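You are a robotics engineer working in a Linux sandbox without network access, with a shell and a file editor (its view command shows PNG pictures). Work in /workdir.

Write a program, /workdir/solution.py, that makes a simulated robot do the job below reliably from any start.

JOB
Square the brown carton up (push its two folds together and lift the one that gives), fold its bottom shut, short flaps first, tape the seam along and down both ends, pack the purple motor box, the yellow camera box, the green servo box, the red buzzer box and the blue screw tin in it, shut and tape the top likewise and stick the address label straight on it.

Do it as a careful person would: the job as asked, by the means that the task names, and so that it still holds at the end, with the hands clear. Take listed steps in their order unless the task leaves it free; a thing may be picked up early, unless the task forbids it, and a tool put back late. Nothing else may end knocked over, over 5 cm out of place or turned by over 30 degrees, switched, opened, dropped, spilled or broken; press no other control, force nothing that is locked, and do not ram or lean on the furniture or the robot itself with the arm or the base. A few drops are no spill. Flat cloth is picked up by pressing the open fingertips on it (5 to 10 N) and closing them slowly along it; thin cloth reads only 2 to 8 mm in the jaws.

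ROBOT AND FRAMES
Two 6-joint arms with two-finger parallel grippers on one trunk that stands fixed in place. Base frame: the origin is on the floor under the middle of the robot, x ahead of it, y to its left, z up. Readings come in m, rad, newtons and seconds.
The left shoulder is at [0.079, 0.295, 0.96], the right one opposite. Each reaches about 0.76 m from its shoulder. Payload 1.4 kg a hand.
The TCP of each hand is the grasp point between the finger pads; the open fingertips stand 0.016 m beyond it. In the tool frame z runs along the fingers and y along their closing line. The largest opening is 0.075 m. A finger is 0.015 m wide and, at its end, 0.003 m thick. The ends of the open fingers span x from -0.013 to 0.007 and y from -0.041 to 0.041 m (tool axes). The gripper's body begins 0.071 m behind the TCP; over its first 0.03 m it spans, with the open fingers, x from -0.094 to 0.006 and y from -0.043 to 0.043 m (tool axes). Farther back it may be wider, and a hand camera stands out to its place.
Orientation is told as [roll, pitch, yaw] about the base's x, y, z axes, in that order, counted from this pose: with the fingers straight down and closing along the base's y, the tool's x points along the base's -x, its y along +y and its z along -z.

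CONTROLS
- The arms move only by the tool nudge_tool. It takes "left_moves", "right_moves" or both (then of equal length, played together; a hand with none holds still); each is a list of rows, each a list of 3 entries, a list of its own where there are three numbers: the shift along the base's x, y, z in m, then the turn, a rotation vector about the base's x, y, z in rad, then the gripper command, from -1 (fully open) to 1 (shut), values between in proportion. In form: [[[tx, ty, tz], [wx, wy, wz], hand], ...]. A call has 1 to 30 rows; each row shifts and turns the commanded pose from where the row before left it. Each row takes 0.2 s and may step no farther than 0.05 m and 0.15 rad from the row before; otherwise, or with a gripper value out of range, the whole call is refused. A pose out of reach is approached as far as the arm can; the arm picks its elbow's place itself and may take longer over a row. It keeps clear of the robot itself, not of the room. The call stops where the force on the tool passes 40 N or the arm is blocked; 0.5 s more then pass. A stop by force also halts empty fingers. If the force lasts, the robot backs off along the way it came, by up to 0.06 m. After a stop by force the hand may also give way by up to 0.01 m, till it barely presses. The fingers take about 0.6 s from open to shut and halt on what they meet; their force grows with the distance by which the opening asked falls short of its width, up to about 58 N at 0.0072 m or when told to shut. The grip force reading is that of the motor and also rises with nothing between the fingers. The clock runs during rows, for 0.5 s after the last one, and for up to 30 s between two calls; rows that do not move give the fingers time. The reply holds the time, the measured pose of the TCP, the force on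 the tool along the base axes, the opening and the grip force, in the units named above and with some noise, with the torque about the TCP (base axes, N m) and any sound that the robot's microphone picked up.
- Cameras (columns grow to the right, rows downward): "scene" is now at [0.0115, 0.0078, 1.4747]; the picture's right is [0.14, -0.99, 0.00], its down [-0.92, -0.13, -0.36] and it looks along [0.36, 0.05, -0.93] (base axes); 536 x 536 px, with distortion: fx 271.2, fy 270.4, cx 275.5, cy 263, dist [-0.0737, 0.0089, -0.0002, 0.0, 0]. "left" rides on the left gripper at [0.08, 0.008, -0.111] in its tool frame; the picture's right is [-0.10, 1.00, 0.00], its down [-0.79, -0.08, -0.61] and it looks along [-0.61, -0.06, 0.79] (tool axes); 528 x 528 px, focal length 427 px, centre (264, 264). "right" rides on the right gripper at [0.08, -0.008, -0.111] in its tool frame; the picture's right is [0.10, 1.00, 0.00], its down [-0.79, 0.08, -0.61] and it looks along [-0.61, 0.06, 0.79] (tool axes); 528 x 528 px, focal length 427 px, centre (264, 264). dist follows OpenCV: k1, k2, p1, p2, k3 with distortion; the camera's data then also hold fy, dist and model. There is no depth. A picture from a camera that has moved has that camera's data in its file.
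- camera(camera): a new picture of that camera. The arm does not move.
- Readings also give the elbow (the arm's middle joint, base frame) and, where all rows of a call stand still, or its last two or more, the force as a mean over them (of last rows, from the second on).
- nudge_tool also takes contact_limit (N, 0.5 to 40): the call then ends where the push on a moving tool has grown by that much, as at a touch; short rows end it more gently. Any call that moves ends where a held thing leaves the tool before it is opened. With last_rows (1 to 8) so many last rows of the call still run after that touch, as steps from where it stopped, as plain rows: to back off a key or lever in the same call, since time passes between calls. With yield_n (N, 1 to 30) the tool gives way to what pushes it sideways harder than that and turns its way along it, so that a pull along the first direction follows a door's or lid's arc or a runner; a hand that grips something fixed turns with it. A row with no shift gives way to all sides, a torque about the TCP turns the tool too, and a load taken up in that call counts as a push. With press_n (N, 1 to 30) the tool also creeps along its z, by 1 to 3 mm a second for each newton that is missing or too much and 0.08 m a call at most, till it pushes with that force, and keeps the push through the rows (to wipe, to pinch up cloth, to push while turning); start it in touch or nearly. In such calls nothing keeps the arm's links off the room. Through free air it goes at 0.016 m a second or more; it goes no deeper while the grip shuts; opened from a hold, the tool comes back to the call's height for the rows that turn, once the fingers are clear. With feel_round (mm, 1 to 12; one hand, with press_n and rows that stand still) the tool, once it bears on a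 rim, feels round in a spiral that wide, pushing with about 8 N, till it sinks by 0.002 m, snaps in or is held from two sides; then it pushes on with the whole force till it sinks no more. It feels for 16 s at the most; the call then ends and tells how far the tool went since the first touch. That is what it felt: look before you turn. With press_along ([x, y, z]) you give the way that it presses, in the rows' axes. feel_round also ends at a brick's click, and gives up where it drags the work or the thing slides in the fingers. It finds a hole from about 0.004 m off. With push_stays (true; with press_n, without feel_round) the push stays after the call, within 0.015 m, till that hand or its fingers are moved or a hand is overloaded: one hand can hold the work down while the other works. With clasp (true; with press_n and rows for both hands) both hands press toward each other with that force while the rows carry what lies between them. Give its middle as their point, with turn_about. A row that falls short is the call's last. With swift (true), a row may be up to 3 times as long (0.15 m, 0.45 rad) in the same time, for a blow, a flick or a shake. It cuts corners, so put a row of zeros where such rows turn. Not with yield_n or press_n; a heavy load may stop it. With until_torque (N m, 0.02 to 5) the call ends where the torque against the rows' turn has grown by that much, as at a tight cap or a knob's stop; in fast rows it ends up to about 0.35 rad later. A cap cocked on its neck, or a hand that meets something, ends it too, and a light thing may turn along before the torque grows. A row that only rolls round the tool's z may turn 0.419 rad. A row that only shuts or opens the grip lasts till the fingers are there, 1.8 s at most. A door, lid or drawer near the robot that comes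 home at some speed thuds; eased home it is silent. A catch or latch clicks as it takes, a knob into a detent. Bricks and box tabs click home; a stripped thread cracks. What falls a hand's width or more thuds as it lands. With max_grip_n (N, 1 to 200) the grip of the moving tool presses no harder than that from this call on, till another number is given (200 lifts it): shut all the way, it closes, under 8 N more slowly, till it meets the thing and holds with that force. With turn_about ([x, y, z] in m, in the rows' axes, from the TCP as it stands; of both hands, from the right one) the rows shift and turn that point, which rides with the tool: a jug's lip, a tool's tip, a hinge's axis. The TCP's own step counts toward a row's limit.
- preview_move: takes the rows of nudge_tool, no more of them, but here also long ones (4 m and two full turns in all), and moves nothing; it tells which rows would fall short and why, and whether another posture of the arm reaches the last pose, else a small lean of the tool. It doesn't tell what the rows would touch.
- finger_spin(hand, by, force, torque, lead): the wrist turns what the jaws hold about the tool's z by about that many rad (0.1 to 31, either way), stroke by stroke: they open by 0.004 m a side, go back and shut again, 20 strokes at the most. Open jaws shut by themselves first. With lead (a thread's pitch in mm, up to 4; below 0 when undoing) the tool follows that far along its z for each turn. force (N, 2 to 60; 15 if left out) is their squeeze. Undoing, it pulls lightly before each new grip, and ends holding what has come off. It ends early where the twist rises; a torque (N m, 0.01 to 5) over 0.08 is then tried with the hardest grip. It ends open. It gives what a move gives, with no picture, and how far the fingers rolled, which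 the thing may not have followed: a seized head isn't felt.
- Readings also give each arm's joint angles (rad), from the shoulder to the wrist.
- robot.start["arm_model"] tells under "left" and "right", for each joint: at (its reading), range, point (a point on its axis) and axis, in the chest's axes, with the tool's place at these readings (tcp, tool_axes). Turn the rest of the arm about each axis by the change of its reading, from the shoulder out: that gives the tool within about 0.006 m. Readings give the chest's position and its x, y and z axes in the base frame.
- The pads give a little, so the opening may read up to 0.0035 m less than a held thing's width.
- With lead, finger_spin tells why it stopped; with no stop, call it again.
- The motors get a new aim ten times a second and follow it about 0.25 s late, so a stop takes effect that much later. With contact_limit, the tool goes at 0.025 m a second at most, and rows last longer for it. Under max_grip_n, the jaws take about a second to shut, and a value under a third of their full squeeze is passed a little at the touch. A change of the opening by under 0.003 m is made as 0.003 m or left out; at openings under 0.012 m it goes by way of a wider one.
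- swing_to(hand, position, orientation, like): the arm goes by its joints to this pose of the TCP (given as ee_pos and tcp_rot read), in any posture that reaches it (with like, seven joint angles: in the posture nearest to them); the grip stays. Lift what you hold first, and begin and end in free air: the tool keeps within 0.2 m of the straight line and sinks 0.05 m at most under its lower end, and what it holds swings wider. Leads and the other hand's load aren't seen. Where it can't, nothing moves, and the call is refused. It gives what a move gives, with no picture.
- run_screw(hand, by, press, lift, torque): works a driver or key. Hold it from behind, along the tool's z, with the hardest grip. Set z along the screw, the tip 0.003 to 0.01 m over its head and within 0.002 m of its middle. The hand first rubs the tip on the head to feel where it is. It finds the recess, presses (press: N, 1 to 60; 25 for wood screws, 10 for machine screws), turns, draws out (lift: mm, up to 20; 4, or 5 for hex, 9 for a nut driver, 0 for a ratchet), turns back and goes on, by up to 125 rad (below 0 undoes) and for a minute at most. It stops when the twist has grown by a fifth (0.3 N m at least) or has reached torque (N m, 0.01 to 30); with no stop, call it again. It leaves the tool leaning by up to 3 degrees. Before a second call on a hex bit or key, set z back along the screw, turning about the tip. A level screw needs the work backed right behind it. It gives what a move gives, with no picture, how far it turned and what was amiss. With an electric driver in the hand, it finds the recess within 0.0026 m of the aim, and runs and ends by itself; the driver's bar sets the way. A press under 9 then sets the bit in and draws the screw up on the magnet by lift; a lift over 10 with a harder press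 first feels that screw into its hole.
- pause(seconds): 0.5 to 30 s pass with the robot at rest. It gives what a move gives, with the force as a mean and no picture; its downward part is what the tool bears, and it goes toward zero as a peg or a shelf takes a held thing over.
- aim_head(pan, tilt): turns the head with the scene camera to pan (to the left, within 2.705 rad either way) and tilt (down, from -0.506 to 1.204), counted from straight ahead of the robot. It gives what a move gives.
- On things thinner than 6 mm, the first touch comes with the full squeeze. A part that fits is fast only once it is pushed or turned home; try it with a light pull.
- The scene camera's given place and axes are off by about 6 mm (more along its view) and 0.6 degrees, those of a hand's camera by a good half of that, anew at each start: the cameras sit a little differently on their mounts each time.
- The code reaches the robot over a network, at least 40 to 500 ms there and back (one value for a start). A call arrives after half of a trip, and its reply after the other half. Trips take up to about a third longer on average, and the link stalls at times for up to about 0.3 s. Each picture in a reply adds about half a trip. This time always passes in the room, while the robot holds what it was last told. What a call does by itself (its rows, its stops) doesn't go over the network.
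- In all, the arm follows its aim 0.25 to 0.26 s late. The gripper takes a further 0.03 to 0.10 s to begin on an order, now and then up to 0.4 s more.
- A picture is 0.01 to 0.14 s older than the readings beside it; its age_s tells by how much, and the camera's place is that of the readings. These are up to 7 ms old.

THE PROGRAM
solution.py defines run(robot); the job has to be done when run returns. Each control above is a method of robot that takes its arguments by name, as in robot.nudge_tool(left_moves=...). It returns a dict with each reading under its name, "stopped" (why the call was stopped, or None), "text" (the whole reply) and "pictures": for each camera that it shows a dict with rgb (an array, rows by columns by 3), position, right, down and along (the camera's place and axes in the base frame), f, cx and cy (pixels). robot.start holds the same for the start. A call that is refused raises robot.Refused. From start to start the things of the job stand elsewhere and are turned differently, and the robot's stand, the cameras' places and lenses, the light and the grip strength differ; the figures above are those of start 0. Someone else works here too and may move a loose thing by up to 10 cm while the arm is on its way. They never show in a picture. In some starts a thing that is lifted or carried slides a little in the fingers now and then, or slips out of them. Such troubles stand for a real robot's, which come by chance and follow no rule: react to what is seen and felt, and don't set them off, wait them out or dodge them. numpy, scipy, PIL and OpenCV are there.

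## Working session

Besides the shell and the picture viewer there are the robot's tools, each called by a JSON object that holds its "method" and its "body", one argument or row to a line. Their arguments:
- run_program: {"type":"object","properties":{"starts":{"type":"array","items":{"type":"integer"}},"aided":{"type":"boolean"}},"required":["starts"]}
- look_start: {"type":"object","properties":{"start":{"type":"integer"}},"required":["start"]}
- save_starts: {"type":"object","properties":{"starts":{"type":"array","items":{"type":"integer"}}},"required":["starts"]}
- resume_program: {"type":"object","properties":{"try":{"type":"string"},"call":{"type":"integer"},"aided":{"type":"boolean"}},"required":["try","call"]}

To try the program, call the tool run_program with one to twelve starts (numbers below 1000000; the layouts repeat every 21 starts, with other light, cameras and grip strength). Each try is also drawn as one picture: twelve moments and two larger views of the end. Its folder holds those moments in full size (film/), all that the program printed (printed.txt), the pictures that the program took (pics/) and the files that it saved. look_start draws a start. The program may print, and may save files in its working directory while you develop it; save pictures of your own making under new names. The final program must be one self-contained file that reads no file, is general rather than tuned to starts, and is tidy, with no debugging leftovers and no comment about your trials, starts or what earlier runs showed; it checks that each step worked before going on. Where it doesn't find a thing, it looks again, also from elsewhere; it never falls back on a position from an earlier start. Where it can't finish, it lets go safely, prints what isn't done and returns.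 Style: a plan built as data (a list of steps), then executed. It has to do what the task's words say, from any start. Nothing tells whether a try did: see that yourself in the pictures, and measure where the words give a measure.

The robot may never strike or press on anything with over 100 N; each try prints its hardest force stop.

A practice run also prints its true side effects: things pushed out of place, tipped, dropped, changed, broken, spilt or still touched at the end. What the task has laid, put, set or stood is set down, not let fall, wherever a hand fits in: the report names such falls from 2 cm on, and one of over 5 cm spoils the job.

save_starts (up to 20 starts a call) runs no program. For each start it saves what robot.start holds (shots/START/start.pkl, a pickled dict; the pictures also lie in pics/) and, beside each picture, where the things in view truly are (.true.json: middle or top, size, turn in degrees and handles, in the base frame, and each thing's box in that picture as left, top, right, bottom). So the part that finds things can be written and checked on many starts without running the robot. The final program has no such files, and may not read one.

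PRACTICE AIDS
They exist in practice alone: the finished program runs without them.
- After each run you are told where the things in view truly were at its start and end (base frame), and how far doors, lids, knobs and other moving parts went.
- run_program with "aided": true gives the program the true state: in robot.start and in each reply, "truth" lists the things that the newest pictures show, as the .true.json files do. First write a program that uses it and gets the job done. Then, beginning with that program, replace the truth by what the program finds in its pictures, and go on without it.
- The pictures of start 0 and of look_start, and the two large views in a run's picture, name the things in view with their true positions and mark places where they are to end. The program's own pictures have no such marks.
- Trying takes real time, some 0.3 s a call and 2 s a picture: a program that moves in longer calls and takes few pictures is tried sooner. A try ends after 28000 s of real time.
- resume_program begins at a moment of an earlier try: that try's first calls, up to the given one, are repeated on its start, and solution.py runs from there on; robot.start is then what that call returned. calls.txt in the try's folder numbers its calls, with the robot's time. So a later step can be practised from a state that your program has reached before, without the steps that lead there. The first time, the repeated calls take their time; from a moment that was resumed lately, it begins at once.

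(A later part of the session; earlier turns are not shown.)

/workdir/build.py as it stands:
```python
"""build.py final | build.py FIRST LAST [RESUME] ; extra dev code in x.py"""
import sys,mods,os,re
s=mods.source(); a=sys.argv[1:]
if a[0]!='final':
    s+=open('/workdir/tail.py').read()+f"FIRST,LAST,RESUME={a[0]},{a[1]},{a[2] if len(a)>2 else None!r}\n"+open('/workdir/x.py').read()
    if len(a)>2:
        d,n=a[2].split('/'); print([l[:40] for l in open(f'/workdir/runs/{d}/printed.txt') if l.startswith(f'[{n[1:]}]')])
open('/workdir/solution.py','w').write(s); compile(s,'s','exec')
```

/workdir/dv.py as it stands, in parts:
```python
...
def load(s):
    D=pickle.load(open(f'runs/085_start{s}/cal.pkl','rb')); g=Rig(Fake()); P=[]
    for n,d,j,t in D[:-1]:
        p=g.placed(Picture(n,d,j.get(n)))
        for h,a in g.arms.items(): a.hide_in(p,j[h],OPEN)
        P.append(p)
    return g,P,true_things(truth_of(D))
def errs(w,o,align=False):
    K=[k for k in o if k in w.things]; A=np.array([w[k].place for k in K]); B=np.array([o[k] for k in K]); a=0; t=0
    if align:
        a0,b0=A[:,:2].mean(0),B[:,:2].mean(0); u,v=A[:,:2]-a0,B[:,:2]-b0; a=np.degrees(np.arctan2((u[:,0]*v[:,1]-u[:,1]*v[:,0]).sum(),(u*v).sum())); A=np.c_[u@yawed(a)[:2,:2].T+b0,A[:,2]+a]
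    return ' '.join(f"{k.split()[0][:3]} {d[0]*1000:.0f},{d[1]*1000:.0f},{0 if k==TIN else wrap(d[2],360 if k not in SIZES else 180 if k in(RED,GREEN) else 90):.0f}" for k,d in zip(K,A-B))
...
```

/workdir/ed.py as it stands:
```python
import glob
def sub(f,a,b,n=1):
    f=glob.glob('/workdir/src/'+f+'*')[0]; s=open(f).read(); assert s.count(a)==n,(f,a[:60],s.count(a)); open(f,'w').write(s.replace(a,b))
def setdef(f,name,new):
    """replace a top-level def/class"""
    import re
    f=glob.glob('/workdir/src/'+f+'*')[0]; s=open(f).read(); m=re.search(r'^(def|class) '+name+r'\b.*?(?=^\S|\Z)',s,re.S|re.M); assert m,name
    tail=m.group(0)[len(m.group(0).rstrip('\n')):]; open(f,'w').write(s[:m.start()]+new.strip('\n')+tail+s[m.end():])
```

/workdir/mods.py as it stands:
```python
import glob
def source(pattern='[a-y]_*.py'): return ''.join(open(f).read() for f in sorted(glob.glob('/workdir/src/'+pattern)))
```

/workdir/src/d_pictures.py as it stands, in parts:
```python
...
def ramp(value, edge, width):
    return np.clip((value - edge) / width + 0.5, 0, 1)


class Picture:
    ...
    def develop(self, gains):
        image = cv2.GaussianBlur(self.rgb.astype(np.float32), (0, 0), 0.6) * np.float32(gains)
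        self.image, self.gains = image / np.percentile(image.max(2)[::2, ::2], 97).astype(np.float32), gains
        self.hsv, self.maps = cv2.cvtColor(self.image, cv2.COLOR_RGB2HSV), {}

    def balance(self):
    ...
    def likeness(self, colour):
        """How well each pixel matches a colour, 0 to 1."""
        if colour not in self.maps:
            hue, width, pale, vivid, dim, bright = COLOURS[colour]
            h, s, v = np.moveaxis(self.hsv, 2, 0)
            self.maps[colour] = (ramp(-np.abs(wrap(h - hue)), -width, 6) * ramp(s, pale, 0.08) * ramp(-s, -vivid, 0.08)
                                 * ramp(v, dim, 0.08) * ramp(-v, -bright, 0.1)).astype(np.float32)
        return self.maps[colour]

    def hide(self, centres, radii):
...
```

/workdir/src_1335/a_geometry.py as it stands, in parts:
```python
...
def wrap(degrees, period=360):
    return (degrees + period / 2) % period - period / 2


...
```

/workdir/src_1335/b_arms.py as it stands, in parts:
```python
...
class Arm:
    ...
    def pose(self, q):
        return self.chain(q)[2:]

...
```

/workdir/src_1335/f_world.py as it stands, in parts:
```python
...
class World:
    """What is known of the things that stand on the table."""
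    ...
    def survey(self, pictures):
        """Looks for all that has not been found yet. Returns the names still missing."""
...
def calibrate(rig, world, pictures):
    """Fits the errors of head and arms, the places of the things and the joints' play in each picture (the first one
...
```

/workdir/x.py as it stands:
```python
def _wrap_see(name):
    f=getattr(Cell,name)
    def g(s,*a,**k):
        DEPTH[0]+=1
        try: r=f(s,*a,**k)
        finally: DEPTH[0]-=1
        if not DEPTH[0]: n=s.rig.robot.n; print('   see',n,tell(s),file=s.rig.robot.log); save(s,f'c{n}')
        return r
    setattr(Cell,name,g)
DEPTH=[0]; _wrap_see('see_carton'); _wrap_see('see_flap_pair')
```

View /workdir/v/a.png

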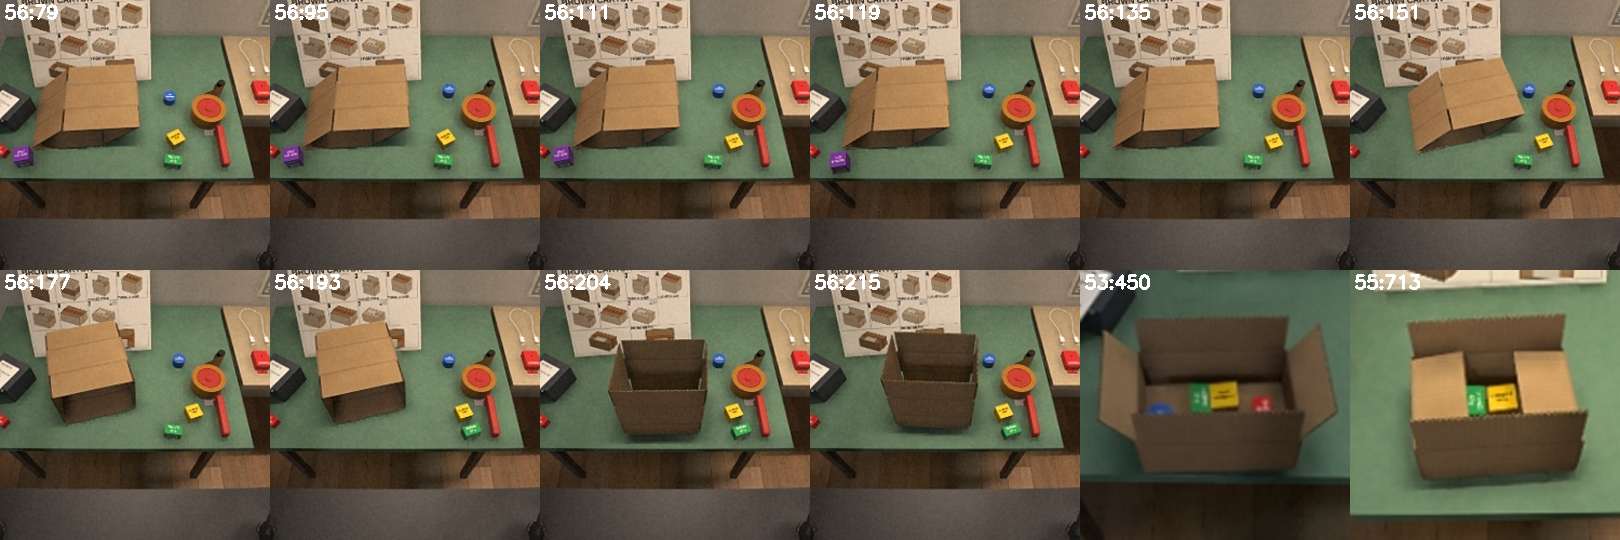

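```bash
cd /workdir; cat > e14.py <<'E'
from ed import *
sub('d','''        self.image, self.gains = image / np.percentile(image.max(2)[::2, ::2], 97).astype(np.float32), gains
        self.hsv, self.maps = cv2.cvtColor(self.image, cv2.COLOR_RGB2HSV), {}
''','''        self.image = image / np.percentile(image.max(2)[::2, ::2], 97).astype(np.float32)
        self.gains, self.maps = gains, {}

    @property
    def hsv(self):
        return cv2.cvtColor(self.image, cv2.COLOR_RGB2HSV)
''')
sub('d','''            self.maps[colour] = (ramp(-np.abs(wrap(h - hue)), -width, 6) * ramp(s, pale, 0.08) * ramp(-s, -vivid, 0.08)
                                 * ramp(v, dim, 0.08) * ramp(-v, -bright, 0.1)).astype(np.float32)
        return self.maps[colour]
''','''            match = (ramp(-np.abs(wrap(h - hue)), -width, 6) * ramp(s, pale, 0.08) * ramp(-s, -vivid, 0.08)
                     * ramp(v, dim, 0.08) * ramp(-v, -bright, 0.1))
            self.maps[colour] = np.round(255 * match).astype(np.uint8)      # as bytes, to spare memory
        return self.maps[colour].astype(np.float32) / 255
''')
E
cat > t84.py <<'E'
from dv import *
import resource,glob
for s in (1,13):
    g,P,o=load(s); w=World(); w.survey(P[:1]); r=calibrate(g,w,P); print(s,'%.4f'%r[0],r[1],errs(w,o),(g.arms['left'].pose(np.array([.2,.2,1.6,1.3,1.5,.2]))[0]*1000).round(1)); del P,g
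print('peak',resource.getrusage(0).ru_maxrss//1024,'cpu %.1f'%time.process_time())
E
grep -n "def ramp" -A3 src/*.py; (python t84.py > m0.txt 2>&1 &); sleep 3; python e14.py; python t84.py; sleep 2; cat m0.txt; grep -n "likeness(" src/*.py | cut -c1-150
```

```text
src/d_pictures.py:25:def ramp(value, edge, width):
src/d_pictures.py-26-    return np.clip((value - edge) / width + 0.5, 0, 1)
src/d_pictures.py-27-
src/d_pictures.py-28-
1 0.5883 9 blu 3,6,0 red -4,5,-0 yel 2,5,1 gre 2,4,1 pur -3,4,-0 bro -1,5,1 lab -3,5,1 tap 4,6,1 [351.  227.1 983.1]
13 0.6190 9 blu 7,0,0 red 7,1,-0 yel 6,0,-0 gre 6,-0,0 pur 7,1,-1 bro 6,-0,-0 lab 7,1,-0 tap 7,0,0 [352.7 223.8 981.9]
peak 299 cpu 50.7
1 0.5881 9 blu 3,6,0 red -4,5,-0 yel 2,5,1 gre 2,4,1 pur -3,5,-1 bro -1,5,1 lab -3,5,1 tap 4,6,1 [350.9 227.2 983.1]
13 0.6189 9 blu 7,0,0 red 7,1,-0 yel 6,0,-0 gre 6,-0,0 pur 7,1,-1 bro 6,-0,-0 lab 7,1,-0 tap 7,0,0 [352.7 223.8 981.9]
peak 459 cpu 52.0
src/d_pictures.py:53:            bare = (sample(self.likeness('table'), pixels) > 0.5) & (sample(self.rgb, pixels).max(2) < 250)
src/d_pictures.py:72:    def likeness(self, colour):
src/d_pictures.py:183:            like[self.colours == colour] = sample(picture.likeness(colour), pixels[self.colours == colour])
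src/d_pictures.py:197:    return (edges - 0.3).sum() + (area * picture.clear * (picture.likeness(colour) - 0.5)).sum() / 20
src/f_world.py:66:        mask = sample(picture.likeness(thing.colour) * picture.clear, picture.project(points)) > 0.45
src/j_packing.py:181:        likeness = sample(picture.likeness(item.colour) * picture.clear, picture.project(points)[:, None])[:, 0]
```

```bash
cd /workdir; grep -c . h2.txt h3.txt; grep FAIL h2.txt h3.txt | cut -c1-300; python build.py final; python -c "import solution"; awk 'length>120' solution.py | wc -l; cp solution.py final_1450.py; cp -r src src_1450; diff final_1335.py solution.py | grep -c '^[<>]'
```

```text
h2.txt:21
h3.txt:21
0
15
```

{"method": "run_program", "body": {
  "starts": [80,82,72,79,83,63,65,66,68,69],
  "aided": false
}}

```text
start 80: the program ran to its end; ended at 1435 s after 856 calls; force stops 0; side effects: none; picture: runs/110_start80/film.png
truly, at the start (base frame, m): purple motor box middle [0.424, 0.27, 0.764], turned -73.0 degrees; brown carton inside top [0.453, 0.072, 0.818], turned -84.0 degrees; yellow camera box middle [0.499, -0.22, 0.758], turned -118.0 degrees; green servo box middle [0.396, -0.252, 0.757], turned 71.0 degrees; red buzzer box middle [0.451, 0.372, 0.753], turned 23.0 degrees; blue screw tin middle [0.596, -0.217, 0.756], turned 171.0 degrees; address label middle [0.591, 0.31, 0.815], turned -74.0 degrees; brown carton right bottom flap middle [0.433, -0.116, 0.744], turned to -0.0 degrees (shut 90.0, open 0.0); label feeder middle [0.616, 0.317, 0.777], turned -74.0 degrees
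truly, at the end (base frame, m): brown carton middle [0.452, -0.069, 0.787], turned 161.0 degrees; address label middle [0.494, 0.035, 0.835], turned -109.0 degrees; label feeder middle [0.616, 0.317, 0.777], turned -74.0 degrees; red tape gun middle [0.64, -0.347, 0.769], turned 1.0 degrees
truly, parts that move: brown carton right bottom flap turns from 90 (shut) to 0 (open) degrees: -0 at the start, -0 to 172 on the way, 89.7 at the end; brown carton left bottom flap turns from 90 (shut) to 0 (open) degrees: 0 at the start, 0 to 172 on the way, 89.7 at the end; brown carton left wall turns from 90 (shut) to 0 (open) degrees: 2 at the start, 2 to 135 on the way, 89.7 at the end; brown carton front bottom flap turns from 90 (shut) to 0 (open) degrees: 0 at the start, -1.7 to 90.4 on the way, 90 at the end; brown carton left top flap turns from 90 (shut) to 0 (open) degrees: 0 at the start, -61.9 to 139 on the way, 89.7 at the end; brown carton back bottom flap turns from 90 (shut) to 0 (open) degrees: 0 at the start, -11 to 90.4 on the way, 90 at the end; brown carton front top flap turns from 90 (shut) to 0 (open) degrees: 0 at the start, -1 to 90.3 on the way, 89.7 at the end; brown carton back wall turns from 90 (shut) to 0 (open) degrees: 178 at the start, 45 to 178 on the way, 90.3 at the end
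tape the bottom: the tape gun cannot reach the whole seam
pack the purple motor box: the fingers missed the purple motor box
pack the purple motor box: the purple motor box slipped out of the fingers
The carton is packed, taped and labelled.

start 82: the program ran to its end; ended at 1313 s after 768 calls; force stops 0; side effects: none; picture: runs/110_start82/film.png
truly, at the start (base frame, m): brown carton middle [0.389, 0.019, 0.742], turned -81.0 degrees; purple motor box middle [0.317, 0.35, 0.764], turned -88.0 degrees; brown carton inside top [0.349, 0.013, 0.818], turned -81.0 degrees; yellow camera box middle [0.477, -0.281, 0.758], turned -85.0 degrees; green servo box middle [0.308, -0.28, 0.757], turned -6.0 degrees; red buzzer box middle [0.316, 0.216, 0.753], turned -114.0 degrees; blue screw tin middle [0.567, -0.262, 0.756], turned 94.0 degrees; address label middle [0.474, 0.231, 0.815], turned -87.0 degrees; brown carton left bottom flap middle [0.304, 0.041, 0.748], turned to 0.0 degrees (shut 90.0, open 0.0); brown carton left wall middle [0.383, 0.053, 0.748], turned to 2.0 degrees (shut 90.0, open 0.0); brown carton front bottom flap middle [0.306, 0.006, 0.742], turned to 0.0 degrees (shut 90.0, open 0.0); brown carton left top flap middle [0.462, 0.065, 0.748], turned to 0.0 degrees (shut 90.0, open 0.0); brown carton front top flap middle [0.471, 0.031, 0.742], turned to 0.0 degrees (shut 90.0, open 0.0); label feeder middle [0.5, 0.232, 0.777], turned -87.0 degrees; red tape gun middle [0.44, -0.406, 0.769], turned -4.0 degrees; brown carton back bottom flap middle [0.328, -0.142, 0.751], turned to 0.0 degrees (shut 90.0, open 0.0)
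truly, at the end (base frame, m): brown carton middle [0.412, -0.063, 0.787], turned 157.0 degrees; address label middle [0.453, 0.036, 0.836], turned -113.0 degrees; red tape gun middle [0.435, -0.407, 0.769], turned -4.0 degrees; label feeder middle [0.5, 0.232, 0.777], turned -87.0 degrees; brown carton right top flap middle [0.375, 0.037, 0.829], turned to 89.7 degrees (shut 90.0, open 0.0)
truly, parts that move: brown carton left bottom flap turns from 90 (shut) to 0 (open) degrees: 0 at the start, -1 to 172 on the way, 89.7 at the end; brown carton left wall turns from 90 (shut) to 0 (open) degrees: 2 at the start, 2 to 135 on the way, 89.6 at the end; brown carton front bottom flap turns from 90 (shut) to 0 (open) degrees: 0 at the start, -1.3 to 90.4 on the way, 90.1 at the end; brown carton left top flap turns from 90 (shut) to 0 (open) degrees: 0 at the start, -60.1 to 138 on the way, 89.7 at the end; brown carton front top flap turns from 90 (shut) to 0 (open) degrees: 0 at the start, -0.3 to 90.3 on the way, 89.2 at the end; brown carton back bottom flap turns from 90 (shut) to 0 (open) degrees: 0 at the start, -17.4 to 90.4 on the way, 90 at the end; brown carton right bottom flap turns from 90 (shut) to 0 (open) degrees: -0 at the start, -0 to 172 on the way, 89.7 at the end; brown carton right wall turns from 90 (shut) to 0 (open) degrees: 2 at the start, 2 to 135 on the way, 89.6 at the end
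The carton is packed, taped and labelled.

start 72: the program ran to its end; ended at 452 s after 182 calls; force stops 4, the hardest at 57 N; side effects: none; picture: runs/110_start72/film.png
truly, at the start (base frame, m): brown carton middle [0.435, 0.204, 0.742], turned -66.0 degrees; purple motor box middle [0.419, 0.386, 0.764], turned -52.0 degrees; brown carton inside top [0.399, 0.188, 0.818], turned -66.0 degrees; yellow camera box middle [0.61, -0.128, 0.758], turned 23.0 degrees; green servo box middle [0.35, -0.064, 0.757], turned 24.0 degrees; red buzzer box middle [0.353, 0.484, 0.753], turned 173.0 degrees; blue screw tin middle [0.511, -0.141, 0.756], turned -111.0 degrees; address label middle [0.546, 0.415, 0.815], turned -75.0 degrees; brown carton left bottom flap middle [0.348, 0.203, 0.748], turned to 0.0 degrees (shut 90.0, open 0.0); brown carton left wall middle [0.421, 0.236, 0.748], turned to 2.0 degrees (shut 90.0, open 0.0); brown carton front bottom flap middle [0.358, 0.17, 0.742], turned to 0.0 degrees (shut 90.0, open 0.0); brown carton left top flap middle [0.494, 0.268, 0.748], turned to 0.0 degrees (shut 90.0, open 0.0); red tape gun middle [0.546, -0.264, 0.769], turned 3.0 degrees; brown carton front top flap middle [0.512, 0.238, 0.742], turned to 0.0 degrees (shut 90.0, open 0.0); label feeder middle [0.571, 0.422, 0.777], turned -75.0 degrees; brown carton back bottom flap middle [0.419, 0.033, 0.751], turned to 0.0 degrees (shut 90.0, open 0.0)
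truly, at the end (base frame, m): brown carton middle [0.439, 0.214, 0.742], turned -64.0 degrees; purple motor box middle [0.351, 0.403, 0.764], turned -71.0 degrees; brown carton inside top [0.403, 0.196, 0.819], turned -64.0 degrees; yellow camera box middle [0.467, -0.215, 0.758], turned 11.0 degrees; green servo box middle [0.352, -0.228, 0.757], turned 103.0 degrees; red buzzer box middle [0.353, 0.484, 0.753], turned 173.0 degrees; blue screw tin middle [0.413, -0.156, 0.756], turned -111.0 degrees; address label middle [0.546, 0.415, 0.815], turned -75.0 degrees; brown carton left bottom flap middle [0.316, 0.281, 0.819], turned to 0.1 degrees (shut 90.0, open 0.0); brown carton left top flap middle [0.459, 0.353, 0.819], turned to -1.2 degrees (shut 90.0, open 0.0); brown carton back wall middle [0.436, 0.219, 0.895], turned to 87.8 degrees (shut 90.0, open 0.0); brown carton back bottom flap middle [0.361, 0.182, 0.895], turned to 0.0 degrees (shut 90.0, open 0.0); brown carton back top flap middle [0.511, 0.256, 0.895], turned to 0.0 degrees (shut 90.0, open 0.0); label feeder middle [0.571, 0.422, 0.777], turned -75.0 degrees; brown carton front bottom flap middle [0.364, 0.177, 0.742], turned to -0.0 degrees (shut 90.0, open 0.0); brown carton front top flap middle [0.514, 0.251, 0.742], turned to 0.0 degrees (shut 90.0, open 0.0)
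truly, parts that move: brown carton left bottom flap turns from 90 (shut) to 0 (open) degrees: 0 at the start, 0 to 0.5 on the way, 0.1 at the end; brown carton left wall turns from 90 (shut) to 0 (open) degrees: 2 at the start, 2 to 103.1 on the way, 50.5 at the end; brown carton front bottom flap turns from 90 (shut) to 0 (open) degrees: 0 at the start, -0.3 to 1.1 on the way, -0 at the end; brown carton left top flap turns from 90 (shut) to 0 (open) degrees: 0 at the start, -1.3 to 0.2 on the way, -1.2 at the end; brown carton front top flap turns from 90 (shut) to 0 (open) degrees: 0 at the start, 0 to 0 on the way, 0 at the end; brown carton back bottom flap turns from 90 (shut) to 0 (open) degrees: 0 at the start, 0 to 0 on the way, 0 at the end; brown carton back wall turns from 90 (shut) to 0 (open) degrees: 178 at the start, 45 to 178 on the way, 87.8 at the end; brown carton right wall turns from 90 (shut) to 0 (open) degrees: 2 at the start, 2 to 135 on the way, 92.2 at the end
square the carton up: a move was stopped in row 3 (left hand): the force on the tool passed its limit at 40 N (the readings are from after the stop); the commanded pose is now the measured one
square the carton up: a move was stopped in row 2 (left hand): the force on the tool passed its limit at 57 N (the readings are from after the stop); the commanded pose is now the measured one
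square the carton up: a move was stopped in row 3 (left hand): the force on the tool passed its limit at 40 N (the readings are from after the stop); the commanded pose is now the measured one
square the carton up: a move was stopped in row 3 (left hand): the force on the tool passed its limit at 44 N (the readings are from after the stop); the commanded pose is now the measured one
Stopped, because a move was stopped in row 3 (left hand): the force on the tool passed its limit at 44 N (the readings are from after the stop); the commanded pose is now the measured one. Not done: square the carton up; stand it bottom up; slide it in front of the robot; fold the bottom's short flaps; lay the tape gun ready; turn the carton for taping; fold the bottom's long flaps; tape the bottom; turn the carton over; turn it for packing; bend the top's short flaps out; pack the purple motor box; pack the yellow camera box; pack the green servo box; pack the red buzzer box; pack the blue screw tin; fold the top's short flaps; turn the carton for taping; fold the top's long flaps; tape the top; stick the label on; put the tape gun back; take the hands clear

start 79: the program ran to its end; ended at 1267 s after 747 calls; force stops 0; side effects: none; picture: runs/110_start79/film.png
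truly, at the start (base frame, m): purple motor box middle [0.42, 0.286, 0.764], turned 125.0 degrees; brown carton inside top [0.447, 0.056, 0.818], turned -88.0 degrees; yellow camera box middle [0.451, -0.23, 0.758], turned -90.0 degrees; green servo box middle [0.368, -0.249, 0.757], turned -179.0 degrees; red buzzer box middle [0.37, 0.361, 0.753], turned 6.0 degrees; blue screw tin middle [0.546, -0.227, 0.756], turned -80.0 degrees; address label middle [0.523, 0.32, 0.815], turned -66.0 degrees; label feeder middle [0.547, 0.331, 0.777], turned -66.0 degrees; brown carton right bottom flap middle [0.412, -0.13, 0.744], turned to -0.0 degrees (shut 90.0, open 0.0); brown carton back bottom flap middle [0.407, -0.095, 0.751], turned to 0.0 degrees (shut 90.0, open 0.0); red tape gun middle [0.626, -0.359, 0.769], turned 8.0 degrees; brown carton back wall middle [0.491, -0.093, 0.751], turned to 178.0 degrees (shut 90.0, open 0.0)
truly, at the end (base frame, m): brown carton middle [0.416, -0.066, 0.787], turned 156.0 degrees; address label middle [0.463, 0.035, 0.835], turned -112.0 degrees; label feeder middle [0.547, 0.331, 0.777], turned -66.0 degrees; red tape gun middle [0.627, -0.361, 0.769], turned 8.0 degrees; brown carton right top flap middle [0.379, 0.034, 0.829], turned to 89.7 degrees (shut 90.0, open 0.0)
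truly, parts that move: brown carton right bottom flap turns from 90 (shut) to 0 (open) degrees: -0 at the start, -0 to 172 on the way, 89.7 at the end; brown carton back bottom flap turns from 90 (shut) to 0 (open) degrees: 0 at the start, -9.4 to 90.4 on the way, 90 at the end; brown carton back wall turns from 90 (shut) to 0 (open) degrees: 178 at the start, 45.2 to 178 on the way, 90.3 at the end; brown carton left bottom flap turns from 90 (shut) to 0 (open) degrees: 0 at the start, -1.1 to 172 on the way, 89.7 at the end; brown carton front bottom flap turns from 90 (shut) to 0 (open) degrees: 0 at the start, -1.1 to 90.4 on the way, 90 at the end; brown carton left wall turns from 90 (shut) to 0 (open) degrees: 2 at the start, 2 to 131.3 on the way, 89.7 at the end; brown carton left top flap turns from 90 (shut) to 0 (open) degrees: 0 at the start, -61.6 to 136.5 on the way, 89.8 at the end; brown carton front top flap turns from 90 (shut) to 0 (open) degrees: 0 at the start, -0.5 to 89.9 on the way, 89.7 at the end
The carton is packed, taped and labelled.

start 83: the program ran to its end; ended at 1472 s after 819 calls; force stops 0; side effects: none; picture: runs/110_start83/film.png
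truly, at the start (base frame, m): brown carton middle [0.515, 0.085, 0.742], turned -90.0 degrees; purple motor box middle [0.394, 0.264, 0.764], turned -142.0 degrees; brown carton inside top [0.475, 0.085, 0.818], turned -90.0 degrees; yellow camera box middle [0.485, -0.235, 0.758], turned -88.0 degrees; green servo box middle [0.425, -0.216, 0.757], turned 98.0 degrees; red buzzer box middle [0.457, 0.334, 0.753], turned -2.0 degrees; blue screw tin middle [0.562, -0.211, 0.756], turned -54.0 degrees; address label middle [0.545, 0.295, 0.815], turned -90.0 degrees; red tape gun middle [0.564, -0.351, 0.769], turned 2.0 degrees; brown carton right bottom flap middle [0.435, -0.1, 0.744], turned to -0.0 degrees (shut 90.0, open 0.0); brown carton back bottom flap middle [0.431, -0.065, 0.751], turned to 0.0 degrees (shut 90.0, open 0.0); label feeder middle [0.571, 0.295, 0.777], turned -90.0 degrees
truly, at the end (base frame, m): brown carton middle [0.453, -0.068, 0.787], turned 157.0 degrees; address label middle [0.501, 0.032, 0.835], turned -113.0 degrees; label feeder middle [0.571, 0.295, 0.777], turned -90.0 degrees; red tape gun middle [0.563, -0.349, 0.769], turned 2.0 degrees
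truly, parts that move: brown carton right bottom flap turns from 90 (shut) to 0 (open) degrees: -0 at the start, -0 to 172 on the way, 89.7 at the end; brown carton back bottom flap turns from 90 (shut) to 0 (open) degrees: 0 at the start, -16 to 90.4 on the way, 90 at the end; brown carton left bottom flap turns from 90 (shut) to 0 (open) degrees: 0 at the start, -0.5 to 172 on the way, 89.7 at the end; brown carton front bottom flap turns from 90 (shut) to 0 (open) degrees: 0 at the start, -1.6 to 90.3 on the way, 90 at the end; brown carton left wall turns from 90 (shut) to 0 (open) degrees: 2 at the start, 2 to 134 on the way, 89.6 at the end; brown carton left top flap turns from 90 (shut) to 0 (open) degrees: 0 at the start, -61.8 to 138.3 on the way, 89.7 at the end; brown carton front top flap turns from 90 (shut) to 0 (open) degrees: 0 at the start, -1.1 to 90.2 on the way, 89.8 at the end; brown carton back wall turns from 90 (shut) to 0 (open) degrees: 178 at the start, 46 to 178 on the way, 90.4 at the end
square the carton up: the blue screw tin slipped out of the fingers
pack the purple motor box: the purple motor box slipped out of the fingers
The carton is packed, taped and labelled.

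start 63: the program ran to its end; ended at 1345 s after 693 calls; force stops 0; side effects: none; picture: runs/110_start63/film.png
truly, at the start (base frame, m): brown carton middle [0.474, 0.125, 0.742], turned -84.0 degrees; purple motor box middle [0.327, 0.268, 0.764], turned 173.0 degrees; brown carton inside top [0.435, 0.121, 0.818], turned -84.0 degrees; yellow camera box middle [0.305, -0.027, 0.758], turned -64.0 degrees; green servo box middle [0.518, -0.181, 0.757], turned -82.0 degrees; red buzzer box middle [0.36, 0.368, 0.753], turned 116.0 degrees; blue screw tin middle [0.39, -0.179, 0.756], turned 145.0 degrees; address label middle [0.439, 0.341, 0.815], turned -95.0 degrees; brown carton back bottom flap middle [0.406, -0.033, 0.751], turned to 0.0 degrees (shut 90.0, open 0.0); brown carton right bottom flap middle [0.413, -0.068, 0.744], turned to -0.0 degrees (shut 90.0, open 0.0); label feeder middle [0.465, 0.338, 0.777], turned -95.0 degrees; brown carton left bottom flap middle [0.391, 0.151, 0.748], turned to 0.0 degrees (shut 90.0, open 0.0); brown carton front bottom flap middle [0.391, 0.116, 0.742], turned to 0.0 degrees (shut 90.0, open 0.0); brown carton back wall middle [0.489, -0.025, 0.751], turned to 178.0 degrees (shut 90.0, open 0.0); brown carton left wall middle [0.47, 0.159, 0.748], turned to 2.0 degrees (shut 90.0, open 0.0); brown carton left top flap middle [0.55, 0.168, 0.748], turned to 0.0 degrees (shut 90.0, open 0.0)
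truly, at the end (base frame, m): brown carton middle [0.39, -0.179, 0.787], turned 168.0 degrees; purple motor box middle [0.401, -0.145, 0.767], turned -96.0 degrees; yellow camera box middle [0.43, -0.077, 0.763], turned 80.0 degrees; red buzzer box middle [0.488, -0.116, 0.76], turned 78.0 degrees; address label middle [0.439, 0.341, 0.815], turned -95.0 degrees; label feeder middle [0.465, 0.338, 0.777], turned -95.0 degrees; brown carton front top flap middle [0.396, -0.152, 0.859], turned to 47.1 degrees (shut 90.0, open 0.0); red tape gun middle [0.488, -0.295, 0.769], turned 59.0 degrees; brown carton right top flap middle [0.334, -0.088, 0.831], turned to 86.8 degrees (shut 90.0, open 0.0); brown carton left top flap middle [0.478, -0.12, 0.831], turned to 87.3 degrees (shut 90.0, open 0.0); brown carton front bottom flap middle [0.398, -0.142, 0.742], turned to 90.0 degrees (shut 90.0, open 0.0); brown carton back top flap middle [0.416, -0.053, 0.862], turned to 41.2 degrees (shut 90.0, open 0.0); brown carton right wall middle [0.297, -0.08, 0.787], turned to 89.3 degrees (shut 90.0, open 0.0)
truly, parts that move: brown carton back bottom flap turns from 90 (shut) to 0 (open) degrees: 0 at the start, -11.2 to 90.4 on the way, 90 at the end; brown carton right bottom flap turns from 90 (shut) to 0 (open) degrees: -0 at the start, -0 to 172 on the way, 89.7 at the end; brown carton left bottom flap turns from 90 (shut) to 0 (open) degrees: 0 at the start, -1.1 to 172 on the way, 89.7 at the end; brown carton front bottom flap turns from 90 (shut) to 0 (open) degrees: 0 at the start, -0.1 to 90.4 on the way, 90 at the end; brown carton back wall turns from 90 (shut) to 0 (open) degrees: 178 at the start, 45 to 178 on the way, 90.7 at the end; brown carton left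 wall turns from 90 (shut) to 0 (open) degrees: 2 at the start, 2 to 135 on the way, 89.3 at the end; brown carton left top flap turns from 90 (shut) to 0 (open) degrees: 0 at the start, -64.2 to 140.8 on the way, 87.3 at the end; brown carton front top flap turns from 90 (shut) to 0 (open) degrees: 0 at the start, -1.1 to 90.3 on the way, 47.1 at the end
pack the red buzzer box: the red buzzer box is not where it was
fold the top's long flaps: the carton is not as expected
fold the top's long flaps: the brown carton is nowhere to be seen
fold the top's long flaps: the carton is not as expected
fold the top's long flaps: the carton is not as expected
Stopped, because the carton is not as expected. Not done: fold the top's long flaps; tape the top; stick the label on; put the tape gun back; take the hands clear

start 65: the program ran to its end; ended at 1697 s after 780 calls; force stops 0; side effects: none; picture: runs/110_start65/film.png
truly, at the start (base frame, m): purple motor box middle [0.436, 0.332, 0.764], turned 169.0 degrees; brown carton inside top [0.453, 0.143, 0.818], turned -99.0 degrees; yellow camera box middle [0.454, -0.148, 0.758], turned -100.0 degrees; green servo box middle [0.39, -0.246, 0.757], turned 171.0 degrees; red buzzer box middle [0.422, 0.42, 0.753], turned -129.0 degrees; blue screw tin middle [0.523, -0.183, 0.756], turned -99.0 degrees; address label middle [0.543, 0.365, 0.815], turned -119.0 degrees; red tape gun middle [0.592, -0.311, 0.769], turned 0.0 degrees
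truly, at the end (base frame, m): brown carton middle [0.418, -0.069, 0.787], turned 161.0 degrees; address label middle [0.463, 0.032, 0.835], turned -108.0 degrees; label feeder middle [0.566, 0.353, 0.777], turned -119.0 degrees; red tape gun middle [0.59, -0.312, 0.769], turned 0.0 degrees
truly, parts that move: brown carton left bottom flap turns from 90 (shut) to 0 (open) degrees: 0 at the start, -0.7 to 172 on the way, 89.7 at the end; brown carton front bottom flap turns from 90 (shut) to 0 (open) degrees: 0 at the start, -1 to 90.4 on the way, 90 at the end; brown carton left wall turns from 90 (shut) to 0 (open) degrees: 2 at the start, 2 to 135 on the way, 89.8 at the end; brown carton back bottom flap turns from 90 (shut) to 0 (open) degrees: 0 at the start, -9.1 to 90.4 on the way, 90 at the end; brown carton back wall turns from 90 (shut) to 0 (open) degrees: 178 at the start, 45 to 178 on the way, 90.2 at the end; brown carton back top flap turns from 90 (shut) to 0 (open) degrees: 0 at the start, 0 to 90.3 on the way, 89.8 at the end; brown carton front top flap turns from 90 (shut) to 0 (open) degrees: 0 at the start, -1.3 to 90.3 on the way, 89.8 at the end; brown carton left top flap turns from 90 (shut) to 0 (open) degrees: 0 at the start, -61.8 to 136.6 on the way, 89.7 at the end
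The carton is packed, taped and labelled.

start 66: the program ran to its end; ended at 1321 s after 793 calls; force stops 0; side effects: none; picture: runs/110_start66/film.png
truly, at the start (base frame, m): purple motor box middle [0.49, 0.267, 0.764], turned -114.0 degrees; brown carton inside top [0.507, 0.092, 0.818], turned -104.0 degrees; yellow camera box middle [0.497, -0.228, 0.758], turned 149.0 degrees; green servo box middle [0.407, -0.197, 0.757], turned -119.0 degrees; red buzzer box middle [0.499, 0.398, 0.753], turned 1.0 degrees; blue screw tin middle [0.584, -0.226, 0.756], turned -147.0 degrees; address label middle [0.636, 0.291, 0.815], turned -73.0 degrees; red tape gun middle [0.581, -0.348, 0.769], turned -5.0 degrees; blue parts dish middle [0.04, 0.82, 0.76], turned 0.0 degrees
truly, at the end (base frame, m): brown carton middle [0.451, -0.066, 0.787], turned 157.0 degrees; address label middle [0.502, 0.035, 0.835], turned -112.0 degrees; red tape gun middle [0.583, -0.348, 0.769], turned -7.0 degrees; label feeder middle [0.661, 0.299, 0.777], turned -73.0 degrees
truly, parts that move: brown carton left bottom flap turns from 90 (shut) to 0 (open) degrees: 0 at the start, -1.4 to 172 on the way, 89.7 at the end; brown carton front bottom flap turns from 90 (shut) to 0 (open) degrees: 0 at the start, -0.4 to 90.4 on the way, 90 at the end; brown carton left wall turns from 90 (shut) to 0 (open) degrees: 2 at the start, 2 to 135 on the way, 89.8 at the end; brown carton back bottom flap turns from 90 (shut) to 0 (open) degrees: 0 at the start, -17.9 to 90.4 on the way, 90 at the end; brown carton right bottom flap turns from 90 (shut) to 0 (open) degrees: -0 at the start, -0 to 172 on the way, 89.7 at the end; brown carton back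 wall turns from 90 (shut) to 0 (open) degrees: 178 at the start, 45 to 178 on the way, 90.2 at the end; brown carton right wall turns from 90 (shut) to 0 (open) degrees: 2 at the start, 2 to 135 on the way, 89.8 at the end; brown carton left top flap turns from 90 (shut) to 0 (open) degrees: 0 at the start, -61.3 to 136.5 on the way, 89.7 at the end
The carton is packed, taped and labelled.

start 68: the program ran to its end; ended at 1360 s after 778 calls; force stops 0; side effects: none; picture: runs/110_start68/film.png
truly, at the start (base frame, m): purple motor box middle [0.435, 0.322, 0.764], turned 174.0 degrees; brown carton inside top [0.469, 0.14, 0.818], turned -73.0 degrees; yellow camera box middle [0.499, -0.205, 0.758], turned -109.0 degrees; green servo box middle [0.414, -0.146, 0.757], turned -101.0 degrees; red buzzer box middle [0.521, 0.447, 0.753], turned -84.0 degrees; blue screw tin middle [0.598, -0.147, 0.756], turned -107.0 degrees; address label middle [0.609, 0.369, 0.815], turned -79.0 degrees; red tape gun middle [0.565, -0.312, 0.769], turned -1.0 degrees
truly, at the end (base frame, m): brown carton middle [0.441, -0.062, 0.787], turned 157.0 degrees; address label middle [0.485, 0.036, 0.835], turned -113.0 degrees; red tape gun middle [0.568, -0.313, 0.769], turned 0.0 degrees; label feeder middle [0.635, 0.374, 0.777], turned -79.0 degrees
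truly, parts that move: brown carton left bottom flap turns from 90 (shut) to 0 (open) degrees: 0 at the start, 0 to 172 on the way, 89.7 at the end; brown carton left wall turns from 90 (shut) to 0 (open) degrees: 2 at the start, 2 to 92.7 on the way, 89.7 at the end; brown carton front bottom flap turns from 90 (shut) to 0 (open) degrees: 0 at the start, -0.2 to 90.4 on the way, 90 at the end; brown carton left top flap turns from 90 (shut) to 0 (open) degrees: 0 at the start, -60.6 to 139.3 on the way, 89.7 at the end; brown carton front top flap turns from 90 (shut) to 0 (open) degrees: 0 at the start, -1.6 to 90.3 on the way, 89.8 at the end; brown carton back bottom flap turns from 90 (shut) to 0 (open) degrees: 0 at the start, -17.1 to 90.4 on the way, 90 at the end; brown carton back wall turns from 90 (shut) to 0 (open) degrees: 178 at the start, 45 to 178 on the way, 90.3 at the end; brown carton back top flap turns from 90 (shut) to 0 (open) degrees: 0 at the start, 0 to 90.3 on the way, 90 at the end
The carton is packed, taped and labelled.

start 69: the program ran to its end; ended at 1614 s after 822 calls; force stops 0; side effects: none; picture: runs/110_start69/film.png
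truly, at the start (base frame, m): brown carton middle [0.529, 0.112, 0.742], turned -105.0 degrees; purple motor box middle [0.372, 0.34, 0.764], turned 4.0 degrees; brown carton inside top [0.491, 0.122, 0.818], turned -105.0 degrees; yellow camera box middle [0.369, -0.192, 0.758], turned -81.0 degrees; green servo box middle [0.607, -0.193, 0.757], turned -42.0 degrees; red buzzer box middle [0.363, 0.436, 0.753], turned 180.0 degrees; blue screw tin middle [0.508, -0.188, 0.756], turned -65.0 degrees; address label middle [0.471, 0.349, 0.815], turned -79.0 degrees; brown carton left bottom flap middle [0.462, 0.167, 0.748], turned to 0.0 degrees (shut 90.0, open 0.0); brown carton front bottom flap middle [0.449, 0.134, 0.742], turned to 0.0 degrees (shut 90.0, open 0.0); label feeder middle [0.496, 0.354, 0.777], turned -79.0 degrees; brown carton left wall middle [0.539, 0.146, 0.748], turned to 2.0 degrees (shut 90.0, open 0.0); brown carton back bottom flap middle [0.409, -0.011, 0.751], turned to 0.0 degrees (shut 90.0, open 0.0); brown carton back wall middle [0.49, -0.033, 0.751], turned to 178.0 degrees (shut 90.0, open 0.0); brown carton left top flap middle [0.616, 0.124, 0.748], turned to 0.0 degrees (shut 90.0, open 0.0); red tape gun middle [0.578, -0.322, 0.769], turned 3.0 degrees
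truly, at the end (base frame, m): brown carton middle [0.402, -0.069, 0.787], turned 157.0 degrees; address label middle [0.447, 0.032, 0.835], turned -113.0 degrees; label feeder middle [0.496, 0.354, 0.777], turned -79.0 degrees; red tape gun middle [0.584, -0.322, 0.769], turned 3.0 degrees; brown carton right top flap middle [0.364, 0.03, 0.829], turned to 89.7 degrees (shut 90.0, open 0.0)
truly, parts that move: brown carton left bottom flap turns from 90 (shut) to 0 (open) degrees: 0 at the start, -0.6 to 172 on the way, 89.7 at the end; brown carton front bottom flap turns from 90 (shut) to 0 (open) degrees: 0 at the start, -1.5 to 90.4 on the way, 90 at the end; brown carton left wall turns from 90 (shut) to 0 (open) degrees: 2 at the start, 2 to 135 on the way, 89.7 at the end; brown carton back bottom flap turns from 90 (shut) to 0 (open) degrees: 0 at the start, -11.1 to 90.4 on the way, 90 at the end; brown carton back wall turns from 90 (shut) to 0 (open) degrees: 178 at the start, 45 to 178 on the way, 90.3 at the end; brown carton left top flap turns from 90 (shut) to 0 (open) degrees: 0 at the start, -64.8 to 139.2 on the way, 89.8 at the end; brown carton right wall turns from 90 (shut) to 0 (open) degrees: 2 at the start, 2 to 135 on the way, 89.7 at the end; brown carton back top flap turns from 90 (shut) to 0 (open) degrees: 0 at the start, 0 to 90.3 on the way, 90 at the end
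pack the red buzzer box: the red buzzer box is not where it was
The carton is packed, taped and labelled.
```

```bash
cd /workdir; ls; wc -l src/*; cat runs/110_start63/printed.txt | tail -30; cat runs/110_start72/printed.txt | tail -30
```

```text
__pycache__
ba.py
build.py
cal0.py
collect.py
d1.txt
d2.txt
dry.py
dv.py
e1.py
e10.py
e11.py
e12.py
e13.py
e14.py
e2.py
e3.py
e4.py
e4.txt
e5.py
e5.txt
e6.py
e6.txt
e7.txt
e8.txt
e9.py
e9.txt
ed.py
endf.py
endv.py
f1.txt
f2.txt
final_1335.py
final_1450.py
g1.txt
g2.txt
g3.txt
g4.txt
g5.txt
h1.txt
h2.txt
h3.txt
kin0.py
last.sh
lay.py
lib.py
m0.txt
mods.py
mont.py
ov.py
pics
plan.py
pnp.py
prim.py
pv.py
rep.sh
runs
see.py
shots
solution.py
src
src_0300
src_0420
src_0500
src_0525
src_0630
src_0725
src_0920
src_1020
src_1145
src_1150
src_1245
src_1335
src_1450
start0
t.py
t1.py
t10.py
t11.py
t12.py
t13.py
t14.py
t15.py
t16.py
t17.py
t18.py
t19.py
t2.py
t20.py
t21.py
t22.py
t23.py
t24.py
t25.py
t26.py
t27.py
t28.py
t29.py
t3.py
t30.py
t31.py
t32.py
t33.py
t34.py
t35.py
t36.py
t37.py
t4.py
t40.py
t41.py
t42.py
t43.py
t44.py
t45.py
t46.py
t47.py
t48.py
t49.py
t5.py
t50.py
t51.py
t52.py
t53.py
t54.py
t55.py
t56.py
t57.py
t58.py
t59.py
t6.py
t60.py
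t61.py
t62.py
t63.py
t64.py
t65.py
t66.py
t67.py
t68.py
t69.py
t7.py
t70.py
t71.py
t72.py
t73.py
t74.py
t75.py
t76.py
t77.py
t78.py
t79.py
t8.py
t80.py
t81.py
t82.py
t83.py
t84.py
t9.py
tail.py
v
x.py
x0.py
   170 src/a_geometry.py
   222 src/b_arms.py
   173 src/c_rig.py
   256 src/d_pictures.py
   245 src/e_things.py
   144 src/f_world.py
   312 src/g_cell.py
   333 src/h_opening.py
   284 src/i_folding.py
   234 src/j_packing.py
   370 src/k_taping.py
   158 src/l_label.py
    87 src/y_plan.py
  2988 total
pack the red buzzer box: the red buzzer box is not where it was
fold the top's long flaps: the carton is not as expected
fold the top's long flaps: the brown carton is nowhere to be seen
fold the top's long flaps: the carton is not as expected
fold the top's long flaps: the carton is not as expected
Stopped, because the carton is not as expected. Not done: fold the top's long flaps; tape the top; stick the label on; put the tape gun back; take the hands clear
square the carton up: a move was stopped in row 3 (left hand): the force on the tool passed its limit at 40 N (the readings are from after the stop); the commanded pose is now the measured one
square the carton up: a move was stopped in row 2 (left hand): the force on the tool passed its limit at 57 N (the readings are from after the stop); the commanded pose is now the measured one
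square the carton up: a move was stopped in row 3 (left hand): the force on the tool passed its limit at 40 N (the readings are from after the stop); the commanded pose is now the measured one
square the carton up: a move was stopped in row 3 (left hand): the force on the tool passed its limit at 44 N (the readings are from after the stop); the commanded pose is now the measured one
Stopped, because a move was stopped in row 3 (left hand): the force on the tool passed its limit at 44 N (the readings are from after the stop); the commanded pose is now the measured one. Not done: square the carton up; stand it bottom up; slide it in front of the robot; fold the bottom's short flaps; lay the tape gun ready; turn the carton for taping; fold the bottom's long flaps; tape the bottom; turn the carton over; turn it for packing; bend the top's short flaps out; pack the purple motor box; pack the yellow camera box; pack the green servo box; pack the red buzzer box; pack the blue screw tin; fold the top's short flaps; turn the carton for taping; fold the top's long flaps; tape the top; stick the label on; put the tape gun back; take the hands clear
```

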